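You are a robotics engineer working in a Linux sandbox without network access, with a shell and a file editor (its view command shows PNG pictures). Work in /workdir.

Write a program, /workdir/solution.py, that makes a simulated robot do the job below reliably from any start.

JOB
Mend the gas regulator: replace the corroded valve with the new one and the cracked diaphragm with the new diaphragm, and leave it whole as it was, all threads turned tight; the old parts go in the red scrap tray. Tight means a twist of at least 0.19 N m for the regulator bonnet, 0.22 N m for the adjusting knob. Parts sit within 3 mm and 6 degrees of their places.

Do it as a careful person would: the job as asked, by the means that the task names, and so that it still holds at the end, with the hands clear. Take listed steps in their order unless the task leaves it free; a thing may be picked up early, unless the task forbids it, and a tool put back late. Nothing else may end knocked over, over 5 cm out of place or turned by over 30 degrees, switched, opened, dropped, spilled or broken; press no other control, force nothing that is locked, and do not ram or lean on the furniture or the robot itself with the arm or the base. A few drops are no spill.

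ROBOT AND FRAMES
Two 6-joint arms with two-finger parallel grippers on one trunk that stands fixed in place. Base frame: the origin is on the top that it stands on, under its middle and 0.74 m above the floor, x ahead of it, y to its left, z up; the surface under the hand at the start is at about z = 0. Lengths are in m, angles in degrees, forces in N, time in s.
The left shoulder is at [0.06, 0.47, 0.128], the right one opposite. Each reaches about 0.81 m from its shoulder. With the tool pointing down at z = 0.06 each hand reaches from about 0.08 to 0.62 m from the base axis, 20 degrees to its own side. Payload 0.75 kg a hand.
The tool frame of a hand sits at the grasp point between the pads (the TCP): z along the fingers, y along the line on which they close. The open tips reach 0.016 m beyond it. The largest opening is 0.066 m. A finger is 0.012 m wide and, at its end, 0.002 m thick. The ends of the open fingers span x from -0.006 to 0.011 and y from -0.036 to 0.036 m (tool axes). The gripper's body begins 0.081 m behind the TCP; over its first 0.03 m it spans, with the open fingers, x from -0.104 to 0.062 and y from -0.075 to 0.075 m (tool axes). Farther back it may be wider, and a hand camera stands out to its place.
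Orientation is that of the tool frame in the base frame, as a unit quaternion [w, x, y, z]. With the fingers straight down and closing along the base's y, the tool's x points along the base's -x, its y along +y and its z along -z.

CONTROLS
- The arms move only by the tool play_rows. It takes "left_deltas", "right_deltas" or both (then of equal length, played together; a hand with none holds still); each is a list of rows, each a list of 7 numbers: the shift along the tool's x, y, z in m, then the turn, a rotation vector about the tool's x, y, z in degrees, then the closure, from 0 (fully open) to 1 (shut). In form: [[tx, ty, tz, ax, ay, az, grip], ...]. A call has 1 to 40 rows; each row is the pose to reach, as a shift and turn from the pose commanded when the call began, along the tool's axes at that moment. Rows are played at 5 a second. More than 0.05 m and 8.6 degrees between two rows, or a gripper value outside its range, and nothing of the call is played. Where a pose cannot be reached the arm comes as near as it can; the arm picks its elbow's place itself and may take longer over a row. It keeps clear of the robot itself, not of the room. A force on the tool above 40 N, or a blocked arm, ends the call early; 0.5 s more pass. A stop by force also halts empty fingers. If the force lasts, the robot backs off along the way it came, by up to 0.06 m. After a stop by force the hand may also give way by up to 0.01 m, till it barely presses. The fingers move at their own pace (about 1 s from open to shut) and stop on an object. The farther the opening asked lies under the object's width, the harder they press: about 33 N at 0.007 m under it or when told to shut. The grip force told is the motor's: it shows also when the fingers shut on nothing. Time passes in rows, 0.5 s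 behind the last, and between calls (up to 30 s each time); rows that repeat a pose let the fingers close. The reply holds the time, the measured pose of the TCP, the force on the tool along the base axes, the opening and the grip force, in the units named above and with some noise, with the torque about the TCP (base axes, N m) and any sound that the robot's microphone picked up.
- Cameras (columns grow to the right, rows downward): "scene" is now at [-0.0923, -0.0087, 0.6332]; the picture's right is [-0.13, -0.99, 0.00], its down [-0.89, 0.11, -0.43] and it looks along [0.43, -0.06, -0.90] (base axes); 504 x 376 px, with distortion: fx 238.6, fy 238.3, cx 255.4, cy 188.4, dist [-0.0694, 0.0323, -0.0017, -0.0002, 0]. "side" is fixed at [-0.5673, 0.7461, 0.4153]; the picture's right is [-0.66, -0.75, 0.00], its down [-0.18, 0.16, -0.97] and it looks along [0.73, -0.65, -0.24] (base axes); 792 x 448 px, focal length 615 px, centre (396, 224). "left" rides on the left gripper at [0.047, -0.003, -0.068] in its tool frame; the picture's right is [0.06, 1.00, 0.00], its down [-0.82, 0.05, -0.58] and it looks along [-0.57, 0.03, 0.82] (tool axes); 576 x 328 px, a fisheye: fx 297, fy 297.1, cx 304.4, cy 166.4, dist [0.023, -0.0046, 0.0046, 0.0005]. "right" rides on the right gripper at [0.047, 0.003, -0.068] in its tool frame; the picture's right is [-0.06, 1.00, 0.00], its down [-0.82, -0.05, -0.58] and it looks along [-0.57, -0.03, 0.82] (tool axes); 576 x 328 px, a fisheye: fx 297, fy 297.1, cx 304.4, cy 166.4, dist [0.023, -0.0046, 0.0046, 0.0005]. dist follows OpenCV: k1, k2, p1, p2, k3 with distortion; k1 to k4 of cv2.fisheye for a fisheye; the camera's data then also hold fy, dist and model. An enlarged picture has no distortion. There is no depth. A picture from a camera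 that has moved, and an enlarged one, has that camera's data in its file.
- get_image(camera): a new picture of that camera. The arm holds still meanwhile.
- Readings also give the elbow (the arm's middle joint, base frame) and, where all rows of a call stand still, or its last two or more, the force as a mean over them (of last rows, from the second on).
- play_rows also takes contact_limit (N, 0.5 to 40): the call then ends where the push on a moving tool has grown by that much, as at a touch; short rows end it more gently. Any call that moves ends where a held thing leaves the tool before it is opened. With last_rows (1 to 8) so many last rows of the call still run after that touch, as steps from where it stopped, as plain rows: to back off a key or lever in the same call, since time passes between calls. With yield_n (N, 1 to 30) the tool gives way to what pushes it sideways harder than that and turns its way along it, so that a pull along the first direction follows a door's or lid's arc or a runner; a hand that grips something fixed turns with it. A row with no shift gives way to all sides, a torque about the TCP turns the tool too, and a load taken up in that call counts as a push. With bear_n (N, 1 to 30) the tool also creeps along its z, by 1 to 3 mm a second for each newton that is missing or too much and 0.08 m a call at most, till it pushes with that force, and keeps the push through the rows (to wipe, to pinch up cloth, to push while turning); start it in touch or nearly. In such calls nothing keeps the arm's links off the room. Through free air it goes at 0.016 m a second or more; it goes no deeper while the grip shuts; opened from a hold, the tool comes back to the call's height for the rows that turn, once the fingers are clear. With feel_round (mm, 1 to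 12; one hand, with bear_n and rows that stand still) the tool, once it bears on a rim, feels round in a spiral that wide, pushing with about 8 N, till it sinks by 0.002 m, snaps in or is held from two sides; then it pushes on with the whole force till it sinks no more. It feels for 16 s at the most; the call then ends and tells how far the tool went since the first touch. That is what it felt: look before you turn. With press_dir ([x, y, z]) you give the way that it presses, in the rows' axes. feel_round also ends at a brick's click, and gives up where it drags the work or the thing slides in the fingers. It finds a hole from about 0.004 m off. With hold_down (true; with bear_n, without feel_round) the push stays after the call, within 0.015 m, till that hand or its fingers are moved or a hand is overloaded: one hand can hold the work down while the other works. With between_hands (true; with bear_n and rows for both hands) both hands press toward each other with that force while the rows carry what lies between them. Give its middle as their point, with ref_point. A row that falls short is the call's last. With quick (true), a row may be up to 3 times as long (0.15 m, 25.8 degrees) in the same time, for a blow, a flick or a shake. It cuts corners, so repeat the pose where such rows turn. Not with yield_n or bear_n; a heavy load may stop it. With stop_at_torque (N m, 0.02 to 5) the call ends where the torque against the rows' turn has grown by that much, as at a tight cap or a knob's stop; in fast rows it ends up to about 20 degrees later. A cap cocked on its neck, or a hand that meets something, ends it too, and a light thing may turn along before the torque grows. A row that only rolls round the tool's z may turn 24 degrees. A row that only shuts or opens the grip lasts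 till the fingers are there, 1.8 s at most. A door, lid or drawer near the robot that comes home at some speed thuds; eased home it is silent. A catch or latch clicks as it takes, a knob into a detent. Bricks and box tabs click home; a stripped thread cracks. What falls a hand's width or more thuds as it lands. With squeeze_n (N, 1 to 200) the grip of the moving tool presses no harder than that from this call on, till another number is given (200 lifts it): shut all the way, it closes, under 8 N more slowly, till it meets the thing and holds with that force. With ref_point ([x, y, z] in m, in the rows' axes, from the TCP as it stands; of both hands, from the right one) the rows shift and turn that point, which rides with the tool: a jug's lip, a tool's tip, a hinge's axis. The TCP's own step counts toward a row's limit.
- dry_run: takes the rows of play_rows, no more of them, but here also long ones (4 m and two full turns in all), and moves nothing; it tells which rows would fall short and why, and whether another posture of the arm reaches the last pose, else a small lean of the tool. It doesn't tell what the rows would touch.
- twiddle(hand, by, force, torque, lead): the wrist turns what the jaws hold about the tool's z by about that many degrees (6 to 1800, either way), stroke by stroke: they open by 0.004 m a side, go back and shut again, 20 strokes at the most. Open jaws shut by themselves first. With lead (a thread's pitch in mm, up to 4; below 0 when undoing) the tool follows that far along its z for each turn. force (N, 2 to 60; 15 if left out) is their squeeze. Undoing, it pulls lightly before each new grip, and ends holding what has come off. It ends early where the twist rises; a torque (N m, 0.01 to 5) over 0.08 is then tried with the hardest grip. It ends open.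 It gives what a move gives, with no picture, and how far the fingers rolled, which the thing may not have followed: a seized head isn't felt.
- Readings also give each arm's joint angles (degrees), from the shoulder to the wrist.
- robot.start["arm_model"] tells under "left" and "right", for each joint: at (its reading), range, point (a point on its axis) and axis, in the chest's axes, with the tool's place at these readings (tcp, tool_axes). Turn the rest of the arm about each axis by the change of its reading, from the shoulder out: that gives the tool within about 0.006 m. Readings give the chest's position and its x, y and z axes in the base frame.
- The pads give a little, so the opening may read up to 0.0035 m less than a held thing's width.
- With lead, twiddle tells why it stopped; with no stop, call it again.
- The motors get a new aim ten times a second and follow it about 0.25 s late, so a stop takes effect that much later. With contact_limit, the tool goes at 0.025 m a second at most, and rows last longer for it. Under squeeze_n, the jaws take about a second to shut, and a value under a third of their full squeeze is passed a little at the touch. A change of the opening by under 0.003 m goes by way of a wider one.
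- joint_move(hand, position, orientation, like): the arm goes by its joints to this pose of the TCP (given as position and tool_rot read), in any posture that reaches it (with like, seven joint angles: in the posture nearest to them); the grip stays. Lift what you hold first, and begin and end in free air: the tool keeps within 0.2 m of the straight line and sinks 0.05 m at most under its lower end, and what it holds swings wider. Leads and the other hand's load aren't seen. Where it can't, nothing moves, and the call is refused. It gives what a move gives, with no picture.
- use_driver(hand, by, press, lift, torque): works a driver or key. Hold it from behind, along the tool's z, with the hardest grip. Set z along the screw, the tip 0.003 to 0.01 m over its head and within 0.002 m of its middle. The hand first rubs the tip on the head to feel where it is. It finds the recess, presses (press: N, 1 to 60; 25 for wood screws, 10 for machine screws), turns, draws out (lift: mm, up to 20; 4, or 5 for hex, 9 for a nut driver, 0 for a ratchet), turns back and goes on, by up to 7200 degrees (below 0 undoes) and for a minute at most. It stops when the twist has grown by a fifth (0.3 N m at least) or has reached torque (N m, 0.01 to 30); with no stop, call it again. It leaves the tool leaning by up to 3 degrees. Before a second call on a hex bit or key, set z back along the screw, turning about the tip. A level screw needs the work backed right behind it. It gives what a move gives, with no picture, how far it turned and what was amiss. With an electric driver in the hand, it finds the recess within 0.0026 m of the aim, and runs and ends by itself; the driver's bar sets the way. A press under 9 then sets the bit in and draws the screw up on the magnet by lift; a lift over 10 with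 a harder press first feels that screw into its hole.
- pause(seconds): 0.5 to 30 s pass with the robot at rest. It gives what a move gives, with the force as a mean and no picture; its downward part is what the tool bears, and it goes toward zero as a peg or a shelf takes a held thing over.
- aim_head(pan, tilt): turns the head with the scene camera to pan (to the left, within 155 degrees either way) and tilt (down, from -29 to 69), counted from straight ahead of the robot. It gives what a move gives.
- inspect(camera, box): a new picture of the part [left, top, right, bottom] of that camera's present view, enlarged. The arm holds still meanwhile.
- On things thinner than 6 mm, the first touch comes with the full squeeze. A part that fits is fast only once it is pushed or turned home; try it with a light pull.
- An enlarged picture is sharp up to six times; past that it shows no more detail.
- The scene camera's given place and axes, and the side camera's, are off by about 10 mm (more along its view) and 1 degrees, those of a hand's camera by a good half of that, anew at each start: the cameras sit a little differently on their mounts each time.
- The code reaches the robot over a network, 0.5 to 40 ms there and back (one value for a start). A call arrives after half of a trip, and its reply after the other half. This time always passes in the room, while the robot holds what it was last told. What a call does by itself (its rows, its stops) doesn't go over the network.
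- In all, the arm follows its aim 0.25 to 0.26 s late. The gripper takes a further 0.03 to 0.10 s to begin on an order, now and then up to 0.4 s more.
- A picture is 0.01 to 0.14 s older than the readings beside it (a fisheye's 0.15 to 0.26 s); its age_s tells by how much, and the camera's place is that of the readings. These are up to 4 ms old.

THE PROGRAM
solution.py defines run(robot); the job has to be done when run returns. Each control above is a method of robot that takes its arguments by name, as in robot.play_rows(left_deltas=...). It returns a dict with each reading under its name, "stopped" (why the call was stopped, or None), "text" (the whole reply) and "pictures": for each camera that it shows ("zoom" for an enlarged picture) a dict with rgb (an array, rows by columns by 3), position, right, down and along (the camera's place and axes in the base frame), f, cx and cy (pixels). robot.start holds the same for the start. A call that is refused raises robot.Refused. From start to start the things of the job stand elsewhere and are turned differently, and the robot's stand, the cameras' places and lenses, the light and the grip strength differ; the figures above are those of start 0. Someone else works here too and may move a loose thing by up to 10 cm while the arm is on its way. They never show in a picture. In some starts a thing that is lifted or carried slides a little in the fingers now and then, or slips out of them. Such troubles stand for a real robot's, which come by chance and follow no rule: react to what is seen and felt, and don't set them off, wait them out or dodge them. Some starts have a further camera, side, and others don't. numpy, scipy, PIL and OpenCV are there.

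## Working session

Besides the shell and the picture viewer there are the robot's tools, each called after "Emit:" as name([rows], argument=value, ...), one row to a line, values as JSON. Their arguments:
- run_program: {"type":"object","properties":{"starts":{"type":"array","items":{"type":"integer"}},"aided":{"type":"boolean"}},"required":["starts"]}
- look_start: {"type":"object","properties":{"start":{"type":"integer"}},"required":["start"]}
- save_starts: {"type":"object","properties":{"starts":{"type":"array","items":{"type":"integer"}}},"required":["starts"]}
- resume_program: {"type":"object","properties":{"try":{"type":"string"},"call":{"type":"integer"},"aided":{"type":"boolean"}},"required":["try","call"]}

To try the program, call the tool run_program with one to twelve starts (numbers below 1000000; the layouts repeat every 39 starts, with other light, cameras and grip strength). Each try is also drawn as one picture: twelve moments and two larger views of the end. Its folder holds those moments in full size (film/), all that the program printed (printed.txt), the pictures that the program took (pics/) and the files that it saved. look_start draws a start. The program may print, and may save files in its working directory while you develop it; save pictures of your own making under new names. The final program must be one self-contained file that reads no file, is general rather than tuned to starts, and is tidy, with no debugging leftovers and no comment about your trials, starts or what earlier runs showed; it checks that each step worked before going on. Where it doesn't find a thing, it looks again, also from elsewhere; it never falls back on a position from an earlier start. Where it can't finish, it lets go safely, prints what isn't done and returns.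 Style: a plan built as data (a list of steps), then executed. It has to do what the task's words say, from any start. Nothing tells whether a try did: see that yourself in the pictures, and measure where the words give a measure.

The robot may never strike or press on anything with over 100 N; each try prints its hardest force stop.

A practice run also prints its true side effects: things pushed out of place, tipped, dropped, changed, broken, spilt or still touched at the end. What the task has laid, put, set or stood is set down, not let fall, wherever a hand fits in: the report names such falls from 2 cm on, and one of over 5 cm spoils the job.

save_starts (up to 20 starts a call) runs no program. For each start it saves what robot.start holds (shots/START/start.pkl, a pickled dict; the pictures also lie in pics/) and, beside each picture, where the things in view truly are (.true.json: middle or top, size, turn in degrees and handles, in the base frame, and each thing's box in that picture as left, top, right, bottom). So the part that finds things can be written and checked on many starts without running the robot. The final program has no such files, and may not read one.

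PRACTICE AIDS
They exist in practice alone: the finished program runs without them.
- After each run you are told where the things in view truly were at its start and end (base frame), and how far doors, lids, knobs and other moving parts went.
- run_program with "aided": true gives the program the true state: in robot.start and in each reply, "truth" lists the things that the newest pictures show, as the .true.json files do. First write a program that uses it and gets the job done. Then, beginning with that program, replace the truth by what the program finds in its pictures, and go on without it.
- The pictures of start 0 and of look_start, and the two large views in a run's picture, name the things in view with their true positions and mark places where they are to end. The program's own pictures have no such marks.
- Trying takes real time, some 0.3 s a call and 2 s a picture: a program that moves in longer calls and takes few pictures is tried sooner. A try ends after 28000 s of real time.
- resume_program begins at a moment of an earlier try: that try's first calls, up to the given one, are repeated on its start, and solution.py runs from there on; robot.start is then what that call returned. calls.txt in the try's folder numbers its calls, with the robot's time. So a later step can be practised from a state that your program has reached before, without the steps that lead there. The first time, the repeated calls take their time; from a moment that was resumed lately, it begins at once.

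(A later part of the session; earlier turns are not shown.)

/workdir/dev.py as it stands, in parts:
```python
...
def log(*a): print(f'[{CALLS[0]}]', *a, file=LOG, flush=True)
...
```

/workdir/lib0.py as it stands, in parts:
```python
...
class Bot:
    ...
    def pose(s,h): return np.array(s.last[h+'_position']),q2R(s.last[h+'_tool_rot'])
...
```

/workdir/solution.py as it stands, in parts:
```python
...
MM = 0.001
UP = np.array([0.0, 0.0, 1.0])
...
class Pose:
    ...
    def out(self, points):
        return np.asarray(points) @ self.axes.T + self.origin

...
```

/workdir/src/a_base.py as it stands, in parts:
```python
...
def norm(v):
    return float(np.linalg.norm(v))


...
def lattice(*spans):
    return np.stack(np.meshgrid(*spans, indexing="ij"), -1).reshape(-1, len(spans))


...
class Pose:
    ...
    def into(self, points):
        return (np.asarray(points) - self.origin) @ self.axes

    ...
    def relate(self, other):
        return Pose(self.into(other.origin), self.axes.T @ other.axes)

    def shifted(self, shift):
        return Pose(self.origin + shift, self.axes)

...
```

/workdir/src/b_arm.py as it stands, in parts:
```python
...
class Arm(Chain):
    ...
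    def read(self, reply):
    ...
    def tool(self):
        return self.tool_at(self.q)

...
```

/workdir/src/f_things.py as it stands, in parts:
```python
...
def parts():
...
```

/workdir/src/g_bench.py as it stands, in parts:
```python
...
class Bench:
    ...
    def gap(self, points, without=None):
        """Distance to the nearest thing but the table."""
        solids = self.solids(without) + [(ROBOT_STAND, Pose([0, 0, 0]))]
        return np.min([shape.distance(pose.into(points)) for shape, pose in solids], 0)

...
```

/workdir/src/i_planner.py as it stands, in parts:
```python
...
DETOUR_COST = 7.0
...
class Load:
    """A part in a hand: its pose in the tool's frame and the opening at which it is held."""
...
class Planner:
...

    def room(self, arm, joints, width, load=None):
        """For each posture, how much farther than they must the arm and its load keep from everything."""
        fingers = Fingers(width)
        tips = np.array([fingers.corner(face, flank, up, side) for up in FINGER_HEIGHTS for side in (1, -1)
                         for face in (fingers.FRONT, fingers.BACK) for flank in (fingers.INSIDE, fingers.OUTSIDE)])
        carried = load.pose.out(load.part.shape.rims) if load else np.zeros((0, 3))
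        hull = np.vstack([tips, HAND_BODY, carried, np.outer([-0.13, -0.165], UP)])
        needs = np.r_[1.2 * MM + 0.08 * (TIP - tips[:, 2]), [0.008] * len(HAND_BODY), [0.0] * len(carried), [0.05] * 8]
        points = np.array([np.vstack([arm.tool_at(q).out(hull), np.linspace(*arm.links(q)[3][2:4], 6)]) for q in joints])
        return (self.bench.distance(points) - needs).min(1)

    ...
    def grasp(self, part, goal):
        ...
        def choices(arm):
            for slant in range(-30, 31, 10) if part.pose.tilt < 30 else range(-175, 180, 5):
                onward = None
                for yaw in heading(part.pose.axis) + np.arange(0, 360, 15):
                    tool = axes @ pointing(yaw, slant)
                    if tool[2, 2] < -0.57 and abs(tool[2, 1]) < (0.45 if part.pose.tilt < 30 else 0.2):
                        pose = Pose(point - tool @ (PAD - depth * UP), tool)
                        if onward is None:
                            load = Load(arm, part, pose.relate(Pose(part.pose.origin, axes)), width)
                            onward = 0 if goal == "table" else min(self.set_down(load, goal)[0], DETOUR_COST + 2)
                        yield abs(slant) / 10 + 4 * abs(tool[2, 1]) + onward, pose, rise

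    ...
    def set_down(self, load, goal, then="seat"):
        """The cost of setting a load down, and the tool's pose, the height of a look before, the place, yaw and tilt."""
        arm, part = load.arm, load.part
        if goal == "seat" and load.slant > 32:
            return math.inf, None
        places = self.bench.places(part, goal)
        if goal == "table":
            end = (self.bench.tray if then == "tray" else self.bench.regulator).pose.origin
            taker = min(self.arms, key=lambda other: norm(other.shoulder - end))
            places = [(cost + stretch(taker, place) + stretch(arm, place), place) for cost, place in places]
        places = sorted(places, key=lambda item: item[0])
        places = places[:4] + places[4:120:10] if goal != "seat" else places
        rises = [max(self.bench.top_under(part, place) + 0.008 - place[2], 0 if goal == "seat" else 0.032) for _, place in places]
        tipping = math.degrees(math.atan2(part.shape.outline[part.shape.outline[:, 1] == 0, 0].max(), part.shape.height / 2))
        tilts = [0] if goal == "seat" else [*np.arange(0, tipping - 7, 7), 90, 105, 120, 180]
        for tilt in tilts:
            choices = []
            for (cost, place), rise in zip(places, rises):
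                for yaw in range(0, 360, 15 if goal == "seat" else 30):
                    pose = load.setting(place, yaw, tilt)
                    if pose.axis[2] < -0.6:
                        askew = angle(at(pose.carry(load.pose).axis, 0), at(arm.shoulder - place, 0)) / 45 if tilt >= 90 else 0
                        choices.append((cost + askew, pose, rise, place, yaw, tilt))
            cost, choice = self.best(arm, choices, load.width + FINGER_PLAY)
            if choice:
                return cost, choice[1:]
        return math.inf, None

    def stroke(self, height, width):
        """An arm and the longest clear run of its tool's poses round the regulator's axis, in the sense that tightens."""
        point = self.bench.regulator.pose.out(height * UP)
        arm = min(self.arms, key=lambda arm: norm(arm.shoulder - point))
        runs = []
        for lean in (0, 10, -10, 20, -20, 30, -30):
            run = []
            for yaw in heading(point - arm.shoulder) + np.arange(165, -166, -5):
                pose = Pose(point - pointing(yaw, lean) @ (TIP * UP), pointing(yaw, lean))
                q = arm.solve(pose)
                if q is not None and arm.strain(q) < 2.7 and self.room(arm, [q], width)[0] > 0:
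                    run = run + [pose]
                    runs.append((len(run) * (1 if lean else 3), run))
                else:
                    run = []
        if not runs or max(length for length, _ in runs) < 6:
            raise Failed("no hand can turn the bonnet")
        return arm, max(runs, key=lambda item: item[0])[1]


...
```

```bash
            fixture.pose = fit.pose

    def look(self, arm, point, size):
        """A picture from a hand. Near the regulator it measures that anew."""
        regulator = self.bench.regulator
        near = norm((point - regulator.pose.origin)[:2]) < 0.03
        if near:
            rim = regulator.pose.out(0.06 * UP)
            point, size = (point + rim) / 2, max(size, 0.11) + norm(point - rim) / 2
        picture = self.eyes.glance(arm, point, size)
        if near:
            held = [(self.load.part.shape, self.load.seen)] if self.load else []
            fit = fit_fixture(regulator, picture, regulator.pose, 0.006, others=self.bench.solids(regulator, point) + held)
            if fit.score > 0.25:
                self.bench.move_regulator(fit.pose)
        return picture

    def identify(self, part, picture, poses, radius):
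        others = self.bench.solids(part, poses[0].origin)
        return recognise(part, picture, poses, radius, others)

    def look_at(self, arm, part):
        """Measures a part that is expected before a hand. If it is not there, it counts as lost."""
        picture = self.look(arm, part.centre, 0.07 + 0.8 * part.shape.height)
        fit = self.identify(part, picture, [part.pose], 0.012)
        if fit.score < 1.5 * RECOGNISED:
            floor = part.pose.out(part.shape.rims)[:, 2].min()
            fit = max(fit, self.identify(part, picture, resting_poses(part, part.centre, floor), 0.025), key=lambda fit: fit.score)
        part.pose = fit.pose if fit.score > RECOGNISED else None
        if part.pose is None:
            raise Mishap(f"the {part.name} is not where it was")

    def look_at_load(self):
        """Measures how the part sits in the fingers."""
        load, part, tool = self.load, self.load.part, self.load.arm.tool
        picture = self.look(load.arm, load.seen.out(part.shape.middle), 0.07 + 0.8 * part.shape.height)
        for swings, slides in (([0], [0]), (range(-45, 46, 9), [-4, 0, 4, 8])):
            poses = [load.seen.turned(turn(degrees * tool.axes[:, 1]), tool.out(PAD)).shifted(slide * MM * tool.axis)
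                     for degrees in swings for slide in slides]
            fit = recognise(part, picture, poses, 0.008, self.bench.solids(part, tool.origin), tool)
            if fit.score > 1.5 * RECOGNISED:
                break
        if fit.score < RECOGNISED:
            raise Mishap(f"the {part.name} is not clearly seen in the hand")
        load.pose = tool.relate(fit.pose)

    def overviews(self):
        """Sets of pictures in which to seek a part, ever more thorough."""
        if self.busy:
            yield [self.eyes.take(self.busy, WIDE_BOX)]
        self.survey()
        yield self.eyes.tiles()
        for arm in self.arms:
            pictures = []
            for place in SURVEY:
                self.travel(arm, posture(arm, *place), OPENING)
                pictures.append(self.eyes.take(arm, WIDE_BOX))
            yield pictures

    def find(self, part):
        """Seeks patches of a part's colour and takes a close look at the best of them."""
        for pictures in self.overviews():
            spots = sorted((spot for picture in pictures for spot in spot_part(part, picture, self.bench)), key=lambda s: -s[0])
            examined = []
            for clearness, spot, floor in spots:
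                if len(examined) >= min(len(pictures), 4) or clearness < (0.15 if len(pictures) == 1 else 0):
                    break
                if all(norm(spot - other) > 0.025 for other in examined):
                    examined.append(spot)
                    if self.examine(part, spot, floor):
                        return
        raise Failed(f"the {part.name} is nowhere to be seen")

    def examine(self, part, spot, floor):
        try:
            arm, pose = self.planner.viewpoint(spot, 0.15 + part.shape.height)
            self.travel(arm, arm.solve(pose), OPENING)
        except Mishap:
            return False
        picture = self.look(arm, spot, 0.09 + 0.8 * part.shape.height)
        fit = self.identify(part, picture, resting_poses(part, spot, floor), 0.03)
        part.pose = fit.pose if fit.score > RECOGNISED else None
        return part.pose is not None

    # ------------------------------------------------------------ handling parts

    def pick(self, part, goal):
        arm, pose, rise = self.planner.grasp(part, goal)
        planned, (point, width, _) = part.pose, part.pinch
        self.travel(arm, arm.solve(pose.shifted(rise * UP)), width + FINGER_PLAY)
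        self.look_at(arm, part)
        if norm(part.pinch[0] - point) > 0.006 or angle(part.pose.axis, planned.axis) > 8:
            return
        pose = pose.shifted(part.pinch[0] - point)
        if not arm.creep(pose, 1 * MM, 8 * MM):
            raise Mishap(f"something is in the way to the {part.name}")
        arm.open_to(0)
        if not -0.006 < arm.width - width < 0.004:
            raise Mishap(f"the fingers have missed the {part.name}")
        held = arm.tool.relate(part.pose)
        self.load, part.pose = Load(arm, part, held.shifted([0, -held.into([0, 0, 0])[1] * 0, 0]), arm.width), None
        if not arm.creep(arm.tool.shifted(rise * UP), 1 * MM, 6 * MM):
            raise Mishap(f"the {part.name} does not come free")
        self.look_at_load()

    def put(self, goal):
        """Sets the load down at its goal or, where this grip cannot, upright and handy on the table."""
        load, arm, part = self.load, self.load.arm, self.load.part
        cost, way = self.planner.set_down(load, goal)
        if goal != "table" and cost > DETOUR_COST:
            goal, (cost, way) = "table", self.planner.set_down(load, "table", goal)
        if way is None:
            raise Failed(f"there is no room to set the {part.name} down")
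        pose, rise, place, yaw, tilt = way
        self.travel(arm, arm.solve(pose.shifted(rise * UP)))
        if goal == "tray":
            self.check_tray(arm)
        for _ in range(5):
            self.look_at_load()
            if goal == "seat":
                place = self.bench.places(part, goal)[0][1]
            pose = load.setting(place, yaw, tilt)
            miss = arm.tool.origin - pose.origin
            if goal == "seat" and miss[2] > 0.035:
                arm.creep(pose.shifted(0.019 * UP), 0.7 * MM, 6 * MM)
            elif angle(pose.axis, arm.tool.axis) > 4:
                arm.move(pose.shifted(miss[2] * UP))
            else:
                break
        if goal == "seat":
            arm.creep(pose.shifted(-0.5 * MM * UP))
            self.look_at_load()
            if not self.bench.seated(part, load.seen, 1.5):
                arm.creep(arm.tool.shifted((rise - load.seen.origin[2] + place[2]) * UP), 1 * MM)
                raise Mishap(f"the {part.name} does not go into its seat")
        elif not arm.creep(pose.shifted(-0.5 * MM * UP), 2 * MM, 8 * MM) and arm.tool.origin[2] > pose.origin[2] + 0.005:
            raise Mishap(f"something lies where the {part.name} should go")
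        self.release()
        self.look_at(arm, part)

    def check_tray(self, arm):
        tray = self.bench.tray
        picture = self.eyes.glance(arm, tray.pose.origin, 0.3)
        held = [(self.load.part.shape, self.load.seen)] if self.load else []
        fit = fit_fixture(tray, picture, tray.pose, 0.01, others=held)
        if fit.score < 0.22 or norm(fit.pose.origin - tray.pose.origin) > 0.008:
            self.survey()
            raise Mishap("the tray is not where it was")

    def release(self):
        """Opens the fingers and lifts them clear of the part."""
        load, arm, part = self.load, self.load.arm, self.load.part
        part.pose, self.load = load.seen, None
        arm.open_to(load.width + FINGER_PLAY + 2 * MM)
        top = part.pose.out(part.shape.rims)[:, 2].max()
        arm.follow(arm.arc(arm.q, arm.raised(arm.q, arm.tool.origin[2] + top + 0.014 - arm.tool.out(PAD)[2]), 0.008))

    def recover(self, mishap):
        """After a mishap: sees whether the hand still has its load, and frees an empty one."""
        print(f"{mishap}; trying again")
        arm = self.busy
        if arm is None:
            return
        self.planner.shunned.append(arm.tool)
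        if self.load and arm.width < self.load.width - 0.006:
            self.load = None
        if self.load is None:
            arm.open_to(max(arm.width + FINGER_PLAY, 0.03) if arm.closure > 0.9 else arm.width)
        if self.planner.room(arm, [arm.q], arm.width, self.load)[0] < 0.005:
            arm.follow(arm.arc(arm.q, arm.raised(arm.q, arm.tool.origin[2] + 0.025), 0.006))

    def persist(self, advance, tries, what):
        """Repeats a move toward a goal, whatever comes between, until it reports the goal reached."""
        mishap = None
        for _ in range(tries):
            try:
                if mishap:
                    mishap, last = None, mishap
                    self.recover(last)
                if advance():
                    self.planner.shunned.clear()
                    return
            except Mishap as trouble:
                mishap = trouble
        raise Failed(what)

    # ------------------------------------------------------------ the steps of the plan

    def get_bearings(self):
        self.calibrate()
        self.persist(lambda: self.survey() or True, 3, "the regulator, the tray, the board and the leaflet are not all in sight")
        for part in self.bench.parts.values():
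            if not part.name.startswith("new"):
                part.pose = self.bench.seat(part)

    def locate(self, name):
        part = self.bench.parts[name]
        self.persist(lambda: self.find(part) or True, 3, f"the {name} is not found")

    def bring(self, name, goal):
        part = self.bench.parts[name]

        def advance():
            if self.load:
                self.put(goal)
            elif part.pose is None:
                self.find(part)
            else:
                self.pick(part, goal)
            return part.pose is not None and self.bench.lies(part, goal)

        self.persist(advance, 30, f"the {name} cannot be brought to the {goal}")

    def take_hold(self, arm, pose, width):
        """Shuts the fingers round the bonnet or the knob, which stand between them."""
        arm.creep(pose, 0.7 * MM, 8 * MM)
        arm.open_to(0)
        if abs(arm.width - width) > 0.006:
            raise Mishap("the fingers have missed the bonnet")

    def reach_round(self, grip, end):
        """Brings the open fingers round the bonnet or the knob, at one end of a stroke, and shuts them."""
        height, width = grip
        bonnet = self.bench.parts["bonnet"]
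        height += bonnet.pose.origin[2] - self.bench.seat(bonnet).origin[2]
        arm, run = self.planner.stroke(height, width + FINGER_PLAY)
        run = run[::-1] if end else run
        if arm is self.busy and norm(arm.tool.out(TIP * UP) - run[0].out(TIP * UP)) < 0.006:
            back = sorted(range(len(run)), key=lambda k: norm(turn_of(run[k].axes @ arm.tool.axes.T)))[0]
            arm.follow([arm.solve(pose) for pose in run[back::-1]])
        else:
            above = run[0].shifted((bonnet.pose.out(BONNET.height * UP)[2] + 0.012 - height) * UP)
            self.travel(arm, arm.raised(arm.solve(run[0]), above.origin[2]), width + FINGER_PLAY)
            before = self.bench.regulator.pose.origin
            self.look_at(arm, bonnet)
            run = [pose.shifted(at(self.bench.regulator.pose.origin - before, 0)) for pose in run]
        self.take_hold(arm, run[0], width)
        return arm, run

    def unscrew(self):
        """Turns the bonnet off its thread by its barrel; the knob stays in it."""
        bonnet, turned = self.bench.parts["bonnet"], 0.0

        def advance():
            nonlocal turned
            arm, run = self.reach_round(BARREL, 1)
            start, stroke = arm.tool.origin - run[0].origin, 5.0 * (len(run) - 1)
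            lifts = [min(turned + 5 * k, 360 * THREAD_TURNS) - min(turned, 360 * THREAD_TURNS) for k in range(len(run))]
            arm.follow([arm.solve(pose.shifted(start + lift / 360 * PITCH * UP)) for pose, lift in zip(run, lifts)], free=False)
            turned += stroke
            bonnet.pose = self.bench.seat(bonnet).shifted(min(turned / 360 * PITCH, bonnet.thread * MM) * UP)
            free = False
            if turned > 360 * THREAD_TURNS:
                low = arm.tool
                free = arm.creep(low.shifted(0.008 * UP), 1 * MM)
                arm.creep(low, 1 * MM)
            arm.open_to(BARREL[1] + FINGER_PLAY)
            return free

        self.persist(advance, 40, "the bonnet does not come off its thread")
        self.lift_off()

    def lift_off(self):
        arm = self.busy
        arm.follow(arm.arc(arm.q, arm.raised(arm.q, 0.182), 0.008))

    def tighten(self, name, torque):
        """Turns the bonnet or the knob in until it resists with a torque."""
        grip, bonnet = {"bonnet": BARREL, "knob": KNOB}[name], self.bench.parts["bonnet"]

        def advance():
            arm, run = self.reach_round(grip, 0)
            start, done = arm.tool.origin - run[0].origin - 2 * MM * UP, 0
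            while done < len(run) - 1 and arm.torque[2] < torque:
                steps = range(done + 1, min(done + (3 if arm.torque[2] < 0.2 else 1), len(run) - 1) + 1)
                arm.follow([arm.solve(run[k].shifted(start - 5 * k / 360 * PITCH * UP)) for k in steps], hold=0, free=False)
                done = steps[-1]
            tight = arm.torque[2] >= torque
            rise = max(bonnet.pose.origin[2] - self.bench.seat(bonnet).origin[2] - 5 * done / 360 * PITCH, 0)
            bonnet.pose = self.bench.seat(bonnet).shifted(rise * UP)
            arm.open_to(grip[1] + FINGER_PLAY)
            return tight

        self.persist(advance, 40, f"the {name} does not get tight")
        self.lift_off()
        self.look_at(self.busy, bonnet)

    def clear_hands(self):
        self.go_home()
E
cat > src/k_plan.py <<'E'


# ---------------------------------------------------------------- the plan

PLAN = [
    ("find the cameras' places and the things", Mechanic.get_bearings),
    ("find the new valve", Mechanic.locate, "new valve"),
    ("find the new diaphragm", Mechanic.locate, "new diaphragm"),
    ("unscrew the bonnet", Mechanic.unscrew),
    ("lay the bonnet aside", Mechanic.bring, "bonnet", "table"),
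    ("lay the button aside", Mechanic.bring, "button", "table"),
    ("lay the spring aside", Mechanic.bring, "spring", "table"),
    ("lay the ring aside", Mechanic.bring, "ring", "table"),
    ("scrap the cracked diaphragm", Mechanic.bring, "cracked diaphragm", "tray"),
    ("scrap the corroded valve", Mechanic.bring, "corroded valve", "tray"),
    ("fit the new valve", Mechanic.bring, "new valve", "seat"),
    ("fit the new diaphragm", Mechanic.bring, "new diaphragm", "seat"),
    ("put the ring back", Mechanic.bring, "ring", "seat"),
    ("put the spring back", Mechanic.bring, "spring", "seat"),
    ("put the button back", Mechanic.bring, "button", "seat"),
    ("put the bonnet back", Mechanic.bring, "bonnet", "seat"),
    ("tighten the bonnet", Mechanic.tighten, "bonnet", 0.45),
    ("tighten the knob", Mechanic.tighten, "knob", 0.42),
    ("take the hands away", Mechanic.clear_hands),
]


def run(robot):
    mechanic = Mechanic(robot)
    for done, (_, step, *arguments) in enumerate(PLAN):
        try:
            step(mechanic, *arguments)
        except (Failed, Mishap) as reason:
            print(f"Stopped: {reason}. Not done: {', '.join(title for title, *_ in PLAN[done:])}.")
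            return
E
cat > dev.py <<'E'


# ================= development harness (not part of the final program) =================
import pickle, time as _time, base64, traceback, zlib
np.set_printoptions(suppress=True, linewidth=200, precision=2)
LOG = open('log.txt', 'w')
CALLS = [0]; PICS = []; LAST = {}
def log(*a): print(f'[{CALLS[0]}]', *a, file=LOG, flush=True)
def mm(v): return np.round(np.asarray(v) * 1000, 1)
def pstr(p): return 'None' if p is None else f'{mm(p.origin)} tilt {p.tilt:.1f}@{heading(p.axis):.0f}'
class Spy:
    def __init__(s, robot): s.r = robot; s.start = robot.start; s.Refused = robot.Refused
    def play_rows(s, **k):
        CALLS[0] += 1
        r = s.r.play_rows(**k); LAST['r'] = r
        keys = ('time', 'left', 'right', 'chest', 'head')
        x = ' | '.join(l for l in r['text'].split('\n') if l and not l.startswith(keys))
        if r['stopped'] or 'sound' in x.lower() or 'heard' in x.lower(): log('  REPLY', r['stopped'], x[:300])
        return r
    def inspect(s, **k):
        CALLS[0] += 1
        r = s.r.inspect(**k); LAST['truth'] = r.get('truth'); return r
def wrap_method(cls, name, after):
    f = getattr(cls, name)
    def g(self, *a, **k):
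        t = _time.process_time(); r = f(self, *a, **k); after(self, r, _time.process_time() - t, *a, **k); return r
    setattr(cls, name, g)
def _took(self, P, t, arm, box):
    P.call = CALLS[0]
    PICS.append(dict(call=CALLS[0], hand=arm.hand if arm else 'scene', C=P.camera.origin, R=P.camera.axes, table=P.table, f=P.zoom['f'], cx=P.zoom['cx'], cy=P.zoom['cy'],
                     truth=LAST.get('truth'), fits=[], **(dict(width=arm.width, tool=(arm.tool.origin, arm.tool.axes), q=arm.q) if arm else {})))
wrap_method(Eyes, 'take', _took)
def _followed(a, r, t, joints, **k):
    e = a.tool.origin - a.tool_at(joints[-1]).origin
    log(f'      {a.hand[0]} n{len(joints)} at {mm(a.tool.origin)} err {mm(e)} q5 {math.degrees(a.q[5]):.0f} F {a.force} Tz {a.torque[2]:.2f} w {a.width*1000:.1f}')
wrap_method(Arm, 'follow', _followed)
wrap_method(Arm, 'open_to', lambda a, r, t, w: log(f'     open {w*1000:.0f} -> {a.width*1000:.1f} at {mm(a.tool.origin)} Tz {a.torque[2]:.2f}'))
wrap_method(Arm, 'creep', lambda a, r, t, pose, *x: log(f'    creep {r} miss {mm(a.tool.origin - pose.origin)}'))
def _tstr(p): return f'{mm(p.origin)} yaw {heading(-p.axes[:,0]):.0f} lean {180-p.tilt:.0f}'
wrap_method(Planner, 'grasp', lambda s, r, t, part, goal: log(f'  grasp {part.name} {r[0].hand} {_tstr(r[1])} rise {r[2]*1000:.0f} cpu {t:.1f}'))
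_recognise, _fit_fixture = recognise, fit_fixture
def _note(picture, name, fit):
    if fit.pose is not None: [p for p in PICS if p['call'] == picture.call][0]['fits'].append((name, fit.pose.origin, fit.pose.axes, fit.score))
def recognise(part, picture, poses, radius, others, tool=None):
    f = _recognise(part, picture, poses, radius, others, tool); _note(picture, part.name, f)
    tr = [t for t in LAST.get('truth') or [] if t['name'].endswith(part.name.split()[-1]) and (' ' not in part.name or t['name'] == part.name)]
    log(f'   see {part.name} n{len(poses)} {f.score:.2f} {pstr(f.pose)}', f'inhand {mm(tool.relate(f.pose).origin)} slant {angle(tool.axis, -f.pose.axis):.1f}' if tool and f.pose else '',
        *[f"TRUE {t['centre']} t{t['tilt']}" for t in tr])
    return f
def fit_fixture(fixture, picture, near, *a, **k):
    f = _fit_fixture(fixture, picture, near, *a, **k); _note(picture, fixture.name, f)
    log(f'   fit {fixture.name} {f.score:.2f} {mm(f.pose.origin)} yaw {heading(f.pose.axes[:,0]):.1f}'); return f
_recover = Mechanic.recover
def _rec(self, m): log('  MISHAP', m); return _recover(self, m)
Mechanic.recover = _rec
def state_of(m):
    P = lambda p: None if p is None else (p.origin, p.axes)
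    return dict(arms=[dict(zeros=a.zeros, longer=a.longer, mount=P(a.mount), aim=a.aim, drift=a.drift, closure=a.closure, table=m.eyes.tables.get(a)) for a in m.arms],
                scene=P(m.eyes.scene), table=m.eyes.tables.get(None), lens={k: m.eyes.lens[k] for k in ('f', 'cx', 'cy')},
                poses={t.name: P(t.pose) for t in (*m.bench.fixtures, *m.bench.parts.values())}, busy=m.busy and m.busy.hand, call=CALLS[0])
def restore(m, s):
    P = lambda p: None if p is None else Pose(*p)
    for a, d in zip(m.arms, s['arms']):
        a.zeros, a.longer, a.mount, a.aim, a.drift, a.closure = d['zeros'], d['longer'], P(d['mount']), d['aim'], d['drift'], d['closure']; m.eyes.tables[a] = d['table']
        if s['busy'] == a.hand: m.busy = a
    m.eyes.scene, m.eyes.tables[None], m.eyes.lens = P(s['scene']), s['table'], dict(s['lens'], rgb=np.zeros((376, 504, 3)))
    for t in (*m.bench.fixtures, *m.bench.parts.values()): t.pose = P(s['poses'][t.name])
    CALLS[0] = s['call']
STATES = {}
_init = Mechanic.__init__
def _mechanic(self, robot):
    if RESUME: robot.start = dict(robot.start, pictures={'scene': dict(position=[0, 0, 0], right=[1, 0, 0], down=[0, 1, 0], along=[0, 0, 1])})
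    _init(self, robot)
    if RESUME: restore(self, pickle.loads(zlib.decompress(base64.b64decode(RESUME))))
Mechanic.__init__ = _mechanic
def _step(k, title, step):
    def go(m, *a):
        STATES[k] = state_of(m); log(f'STEP {k} {title}  real {_time.time() - T0:.0f}s cpu {_time.process_time():.0f}s')
        return step(m, *a)
    return go
_run = run
def run(robot):
    global PLAN, T0
    T0 = _time.time()
    PLAN = [(t, _step(k, t, s), *a) for k, (t, s, *a) in enumerate(PLAN)][FIRST:LAST_STEP]
    try: _run(Spy(robot))
    except Exception: log(traceback.format_exc()); print(traceback.format_exc()[-700:])
    finally:
        log(f'END real {_time.time() - T0:.0f}s'); pickle.dump((STATES, PICS), open('dev.pkl', 'wb'))
E
cat > mk.py <<'E'
"""mk.py [last_step] [run first_step]: builds solution.py with the harness; mk.py final: without it"""
import sys,glob,pickle,base64,zlib
src=''.join(open(f).read() for f in sorted(glob.glob('src/*.py')))
a=sys.argv[1:]
if a!=['final']:
    last=int(a[0]) if a else 99;first=0;res=''
    if len(a)>1:
        first=int(a[2]);st=pickle.load(open(f'runs/{a[1]}/dev.pkl','rb'))[0][first]
        res=base64.b64encode(zlib.compress(pickle.dumps(st))).decode();print('resume at call',st['call'])
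    src+=open('dev.py').read()+f'\nFIRST,LAST_STEP,RESUME={first},{last},{res!r}\n'
    if glob.glob('patch.py'): src+=open('patch.py').read()
open('solution.py','w').write(src);compile(src,'solution.py','exec')
E
cat > t13.py <<'E'
"""offline planner check on the true layouts"""
from t9 import *
def bench_of(s):
    t=T(s);B=Bench()
    for f,n in zip(B.fixtures,('regulator bonnet','red scrap tray','service board','regulator leaflet')):
        c=at(t[n]['centre'],0)
        if f.name=='leaflet': c=c-.096*toward(t[n]['yaw']+90)
        f.pose=Pose(c,turn([0,0,t[n]['yaw']]))
    for p in B.parts.values():
        if p.name.startswith('new'):
            v=t[p.name];ax=turn([0,0,v['yaw']])@turn([0,90 if v['tilt']>45 else 0,0]);p.pose=Pose(v['centre']-ax@p.shape.middle,ax)
        else: p.pose=B.seat(p)
    return B
class Fake(Chain):
    width=OPENING
    tool=property(lambda s:s.tool_at(s.q))
def check(s,B):
    arms=[Fake('right'),Fake('left')];PL=Planner(B,arms);o=[]
    for a in arms: a.q=posture(a,*HOME)
    a,run=PL.stroke(.109,.0554);o.append(f'stroke {a.hand[0]}{5*len(run)}/{180-run[0].tilt:.0f}')
    a,run=PL.stroke(.138,.048);o.append(f'{5*len(run)}/{180-run[0].tilt:.0f}')
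    for t,st,*ar in PLAN:
        if st is not Mechanic.bring: continue
        part=B.parts[ar[0]];goal=ar[1];txt=part.name[:9]+':'
        for k in range(4):
            a,pose,rise=PL.grasp(part,goal);w=part.pinch[1]
            a.width=w+FINGER_PLAY;q=a.solve(pose.shifted(rise*UP));PL.route(a,q,None);a.q=q;a.width=w
            L=Load(a,part,pose.relate(part.pose),w);part.pose=None;g=goal
            c,way=PL.set_down(L,g)
            if g!='table' and c>DETOUR_COST: g='table';c,way=PL.set_down(L,g,goal)
            q=a.solve(way[0].shifted(way[1]*UP));PL.route(a,q,L);a.q=q
            part.pose=way[0].carry(L.pose)
            if part.pose.tilt<45: part.pose=Pose(way[2])
            txt+=f'{a.hand[0]}{L.slant:.0f}>{g[:2]}{c:.1f}'+(f'{np.round(way[2][:2]*100).astype(int)}' if g=='table' else '')+(f't{way[4]:.0f}' if way[4] else '')
            if g==goal: break
        o.append(txt)
    print(s,*o)
if __name__=='__main__':
  for s in map(int,sys.argv[1:]):
    t0=time.time()
    try: check(s,bench_of(s))
    except Exception as e:
        import traceback;print(s,'ERR',traceback.format_exc()[-400:])
    print('   cpu %.0f'%(time.time()-t0))
E
python3 t13.py 0 15 18
```

```text
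0 stroke r335/0 335/0 bonnet:r0>ta0.8[ 14 -19] button:r0>ta1.4[11 -7] spring:r0>ta1.1[12  4] ring:r0>ta2.4[ 46 -25] cracked d:r0>ta2.1[ 36 -13]r0>ta2.1[ 36 -13]r0>ta2.1[ 36 -13]r0>ta2.1[ 36 -13] corroded :r0>tr1.1 new valve:l0>se1.3 new diaph:l0>se1.3 ring:r0>se0.9 spring:r0>se0.0 button:r0>se0.4 bonnet:r0>se0.1
   cpu 23
15 stroke r305/0 175/20 bonnet:r20>ta0.6[ 28 -10] button:r10>ta1.5[ 30 -23] spring:r10>ta1.1[ 18 -19] ring:r10>ta2.1[14 -8] cracked d:r10>ta1.8[ 32 -34]r0>ta1.7[ 32 -34]r0>ta1.6[ 32 -34]r0>ta1.6[ 32 -34] corroded :r10>tr1.0 new valve:r10>se1.2 new diaph:l20>se1.9 ring:r10>se1.4 spring:r10>se0.7 button:r10>se1.3 bonnet:r20>se0.1
   cpu 21
18 stroke r335/0 335/0 bonnet:r0>ta0.7[ 32 -13] button:r0>ta1.6[ 42 -20] spring:r0>ta1.6[ 44 -11] ring:r0>ta2.6[ 44 -37] cracked d:r0>ta2.4[  8 -19]r0>ta2.4[  8 -19]r0>ta2.4[  8 -19]r0>ta2.4[  8 -19] corroded :r0>tr1.2 new valve:l45>ta3.0[10  4]t7l10>se1.0 new diaph:l10>se1.1 ring:r0>se0.8 spring:r0>se0.0 button:r0>se0.4 bonnet:r0>se0.0
   cpu 24
```

```bash
cd /workdir && python3 - <<'E'
p='src/g_bench.py';s=open(p).read()
a=s.index('        if goal == "tray":\n            free');
s=s[:a]+'''        if goal == "tray":
            x, y = np.array([0.064, 0.045]) - max(part.shape.radius, 0.02)
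            spots = self.tray.pose.out(lattice(np.linspace(-x, x, 9), np.linspace(-y, y, 3), [4 * MM]))
            gaps, least = np.full(len(spots), 1.0), 3 * MM
        else:
            spots = lattice(np.arange(0.08, 0.44, 0.015), np.arange(-0.35, 0.36, 0.015), [0.0])
            gaps, least = self.gap(spots + 4 * MM * UP, part) - part.shape.radius, 0.015
        for other in self.parts.values():
            if other.pose and other is not part:
                apart = np.linalg.norm((spots - other.centre)[:, :2], axis=1) - other.shape.radius - part.shape.radius
                gaps = np.minimum(gaps, apart - other.shape.height / 4)
        costs = 3 * np.maximum(1 - gaps / 0.035, 0) + 6 * np.linalg.norm(spots - self.regulator.pose.origin, axis=1)
        return [(cost, spot) for cost, spot, gap in zip(costs, spots, gaps) if gap > least]
'''
open(p,'w').write(s)
p='src/j_work.py';s=open(p).read()
s=s.replace('''        held = arm.tool.relate(part.pose)
        self.load, part.pose = Load(arm, part, held.shifted([0, -held.into([0, 0, 0])[1] * 0, 0]), arm.width), None
''','''        self.load, part.pose = Load(arm, part, pose.relate(part.pose), arm.width), None
''')
open(p,'w').write(s)
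E
(python3 t13.py 1 2 3 4 5 6 7 8 9 > /tmp/o1 & python3 t13.py 10 11 12 13 14 15 16 17 19 > /tmp/o2; wait; cat /tmp/o1 /tmp/o2 | grep -v cpu | sed 's/cracked d/cd/;s/corroded /cv/;s/new valve/nv/;s/new diaph/nd/;s/bonnet/bo/g;s/button/bu/g;s/spring/sp/g;s/ring/ri/g')
```

```text
1 stroke l335/0 335/0 bo:l0>ta0.9[11  9] bu:l0>ta1.3[38  7] sp:l0>ta0.9[12 -2] ri:l0>ta3.1[ 8 19] cd:r0>tr1.7 cv:r0>tr1.8 nv:l0>se0.7 nd:l0>se0.7 ri:l0>se0.8 sp:l0>se0.0 bu:l0>se0.4 bo:l0>se0.5
2 stroke r335/0 335/0 bo:r0>ta0.8[11 -8] bu:r0>ta1.3[ 28 -15] sp:r0>ta1.0[ 17 -17] ri:r0>ta2.0[ 36 -14] cd:r0>tr1.9 cv:r0>tr2.1 nv:l0>se0.8 nd:l0>se0.8 ri:r0>se0.9 sp:r0>se0.0 bu:r0>se0.4 bo:r0>se0.3
3 stroke r335/0 335/0 bo:r0>ta1.0[ 14 -18] bu:r0>ta1.4[32 -2] sp:r0>ta1.2[35 -9] ri:l0>ta3.9[30  6] cd:r0>tr1.8 cv:r0>tr1.8 nv:r0>se0.7 nd:l0>se0.7 ri:l0>se0.9 sp:r0>se0.0 bu:r0>se0.4 bo:r0>se0.0
4 stroke l335/0 335/0 bo:l0>ta0.8[14  3] bu:l0>ta1.4[16 13] sp:l0>ta1.4[ 8 13] ri:l0>ta3.1[40 10] cd:r0>tr1.9 cv:r0>tr2.2 nv:r0>se1.1 nd:l0>se0.6 ri:l0>se0.9 sp:l0>se0.0 bu:l0>se0.5 bo:l0>se0.6
5 stroke r335/0 335/0 bo:r0>ta0.8[11 -8] bu:r0>ta1.3[ 24 -21] sp:r0>ta0.9[ 38 -11] ri:r0>ta2.3[ 12 -18] cd:r0>tr1.7 cv:r0>tr1.8 nv:l10>se1.5 nd:r10>se0.8 ri:r0>se0.9 sp:r0>se0.0 bu:r0>se0.4 bo:r0>se0.0
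6 stroke r335/0 335/0 bo:r0>ta0.8[11 -8] bu:r0>ta1.3[ 24 -17] sp:r0>ta0.9[38 -6] ri:r0>ta1.9[ 35 -15] cd:r0>tr2.2 cv:r0>tr2.2 nv:l0>se0.9 nd:l0>se1.0 ri:r0>se0.9 sp:r0>se0.0 bu:r0>se0.4 bo:r0>se0.2
7 stroke r335/0 335/0 bo:r0>ta0.9[30 -2] bu:r0>ta1.4[ 16 -18] sp:r0>ta1.1[ 30 -12] ri:r0>ta2.4[  8 -18] cd:r0>tr1.7 cv:r0>tr1.8 nv:l20>se1.2 nd:l0>se0.7 ri:r0>se0.9 sp:r0>se0.0 bu:r0>se0.4 bo:r0>se0.0
8 stroke r335/0 335/0 bo:r0>ta0.8[17 -5] bu:r0>ta1.2[ 42 -11] sp:r0>ta0.9[ 24 -21] ri:r0>ta1.9[ 16 -17] cd:r0>tr1.7 cv:r0>tr1.6 nv:r20>se1.0 nd:l20>se1.5 ri:r0>se0.8 sp:r0>se0.0 bu:r0>se0.4 bo:r0>se0.0
9 stroke r335/0 335/0 bo:r0>ta0.9[35 -8] bu:r0>ta1.3[ 16 -14] sp:r0>ta1.0[ 28 -17] ri:r0>ta1.9[  8 -11] cd:r0>tr2.1 cv:r0>tr2.1 nv:l0>se0.7 nd:l0>se0.7 ri:r0>se0.8 sp:r0>se0.0 bu:r0>se0.4 bo:r0>se0.4
10 stroke l335/0 335/0 bo:l0>ta0.8[12  7] bu:l0>ta1.3[36 10] sp:l0>ta1.2[14 18] ri:l0>ta3.2[20 15] cd:r0>tr2.2 cv:r0>tr2.4 nv:l0>se0.7 nd:l10>se0.8 ri:l0>se0.8 sp:l0>se0.0 bu:l0>se0.4 bo:l0>se0.6
11 stroke r335/0 335/0 bo:r0>ta0.8[ 11 -12] bu:r0>ta1.2[ 36 -15] sp:r0>ta0.9[38 -8] ri:r0>ta1.8[14  0] cd:r0>tr2.0 cv:r0>tr2.2 nv:l30>se1.4 nd:r0>se0.7 ri:r0>se0.9 sp:r0>se0.0 bu:r0>se0.4 bo:r0>se0.0
12 stroke r335/0 335/0 bo:r0>ta0.8[12  4] bu:r0>ta1.2[35 -9] sp:r0>ta0.9[ 18 -17] ri:r0>ta2.0[ 10 -14] cd:r0>tr1.9 cv:r0>tr2.0 nv:l0>se1.5 nd:l0>se1.6 ri:r0>se0.8 sp:r0>se0.0 bu:r0>se0.4 bo:r0>se0.0
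13 stroke r335/0 335/0 bo:r0>ta0.8[22 -2] bu:r0>ta1.4[ 26 -21] sp:r0>ta1.1[ 18 -17] ri:r0>ta2.1[12 -9] cd:r0>tr1.7 cv:r0>tr1.7 nv:r0>se0.7 nd:r20>se0.9 ri:r0>se0.9 sp:r0>se0.0 bu:r0>se0.4 bo:r0>se0.0
14 stroke r335/0 335/0 bo:r0>ta0.8[16 -5] bu:r0>ta1.3[ 29 -20] sp:r0>ta0.9[ 42 -11] ri:r0>ta1.9[ 17 -17] cd:r0>tr1.7 cv:r0>tr1.7 nv:l10>se1.6 nd:l10>se1.9 ri:r0>se0.9 sp:r0>se0.0 bu:r0>se0.4 bo:r0>se0.1
15 stroke r305/0 175/20 bo:r20>ta0.8[29 -9] bu:r10>ta1.7[ 32 -20] sp:r10>ta1.4[18 -8] ri:r10>ta2.5[ 23 -20] cd:r10>tr1.7 cv:r10>tr1.6 nv:r10>se1.2 nd:l20>se1.9 ri:r10>se1.4 sp:r10>se0.7 bu:r10>se1.3 bo:r20>se0.1
16 stroke r335/0 335/0 bo:r0>ta1.0[30 -8] bu:l0>ta4.2[30  7] sp:l0>ta3.9[ 8 10] ri:r0>ta1.8[ 14 -15] cd:r0>tr1.9 cv:r0>tr1.9 nv:l0>se0.7 nd:l0>se0.6 ri:r0>se0.8 sp:l0>se0.0 bu:l0>se0.4 bo:r0>se0.1
17 stroke r335/0 335/0 bo:r0>ta0.9[ 30 -14] bu:r0>ta1.3[ 12 -11] sp:r0>ta1.1[ 17 -17] ri:r0>ta2.4[11  6] cd:r0>tr1.8 cv:r0>tr2.1 nv:l10>se1.1 nd:l10>se0.9 ri:r0>se0.8 sp:r0>se0.0 bu:r0>se0.4 bo:r0>se0.3
19 stroke l335/0 335/0 bo:l0>ta0.9[35  6] bu:l0>ta1.4[ 8 10] sp:l0>ta1.0[18 16] ri:r0>ta3.9[  8 -11] cd:r0>tr2.0 cv:r0>tr1.9 nv:l10>se0.9 nd:r10>se0.8 ri:r0>se0.8 sp:l0>se0.0 bu:l0>se0.4 bo:l0>se0.2
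```

```bash
cd /workdir && python3 - <<'E'
p='src/i_planner.py';s=open(p).read()
s=s.replace('''                            onward = 0 if goal == "table" else min(self.set_down(load, goal)[0], DETOUR_COST + 2)
''','''                            onward = (float(arm is not self.nearest(point)) if goal == "table"
                                      else min(self.set_down(load, goal)[0], DETOUR_COST + 2))
''')
s=s.replace('''            end = (self.bench.tray if then == "tray" else self.bench.regulator).pose.origin
            taker = min(self.arms, key=lambda other: norm(other.shoulder - end))
''','''            taker = self.nearest((self.bench.tray if then == "tray" else self.bench.regulator).pose.origin)
''')
s=s.replace("        arm = min(self.arms, key=lambda arm: norm(arm.shoulder - point))\n        runs = []","        arm, runs = self.nearest(point), []")
s=s.replace('''    def room(self, arm''','''    def nearest(self, point):
        return min(self.arms, key=lambda arm: norm(arm.shoulder - point))

    def room(self, arm''')
open(p,'w').write(s)
E
python3 mk.py && wc -l solution.py
```

```text
1727 solution.py
```

Emit:
run_program(starts=[0], aided=true)

```text
start 0: the program ran to its end; ended at 1163 s after 857 calls; force stops 0; side effects: none; picture: runs/018_start0/film.png
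truly, at the start (base frame, m): regulator body middle [0.25, -0.026, 0.036], turned -94.0 degrees; new valve middle [0.059, 0.146, 0.011], turned 126.0 degrees; new diaphragm middle [0.302, 0.129, 0.01], turned 146.0 degrees; regulator bonnet middle [0.242, -0.025, 0.093], turned -94.0 degrees; adjusting knob middle [0.242, -0.025, 0.133], turned -94.0 degrees; scrap tray top [0.33, -0.28, 0.004], turned -83.0 degrees; regulator leaflet middle [0.532, 0.031, 0.133], turned -92.0 degrees; service board middle [0.254, 0.269, 0.005], turned -92.0 degrees; red scrap tray middle [0.33, -0.28, 0.014], turned -83.0 degrees
truly, at the end (base frame, m): regulator body middle [0.25, -0.026, 0.036], turned -94.0 degrees; new valve middle [0.243, -0.025, 0.069], turned -154.0 degrees; new diaphragm middle [0.243, -0.025, 0.076], turned 139.0 degrees; regulator bonnet middle [0.242, -0.025, 0.093], turned 158.0 degrees; adjusting knob middle [0.242, -0.025, 0.133], turned 158.0 degrees; corroded valve middle [0.335, -0.325, 0.015], turned -157.0 degrees; cracked diaphragm middle [0.325, -0.25, 0.014], turned -116.0 degrees; scrap tray top [0.33, -0.28, 0.004], turned -83.0 degrees; red towel middle [0.277, 0.57, 0.02], its own corners [[0.238, 0.565, 0.001], [0.199, 0.5, 0.022], [0.226, 0.526, 0.032], [0.307, 0.693, 0.001]], 25% lying open; red scrap tray middle [0.33, -0.28, 0.014], turned -83.0 degrees; service board middle [0.254, 0.269, 0.005], turned -92.0 degrees; blue t-shirt middle [0.535, 0.624, 0.044], its own corners (two of the hem, then the upper outer ends) [[0.526, 0.718, 0.005], [0.554, 0.613, 0.002], [0.406, 0.704, 0.012], [0.595, 0.693, 0.001]], the middle of its top edge [0.504, 0.513, 0.004], 12% lying open; bent rod middle [0.224, 0.732, 0.022], turned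 -88.0 degrees
the new valve is not clearly seen in the hand; trying again
the spring does not go into its seat; trying again
```

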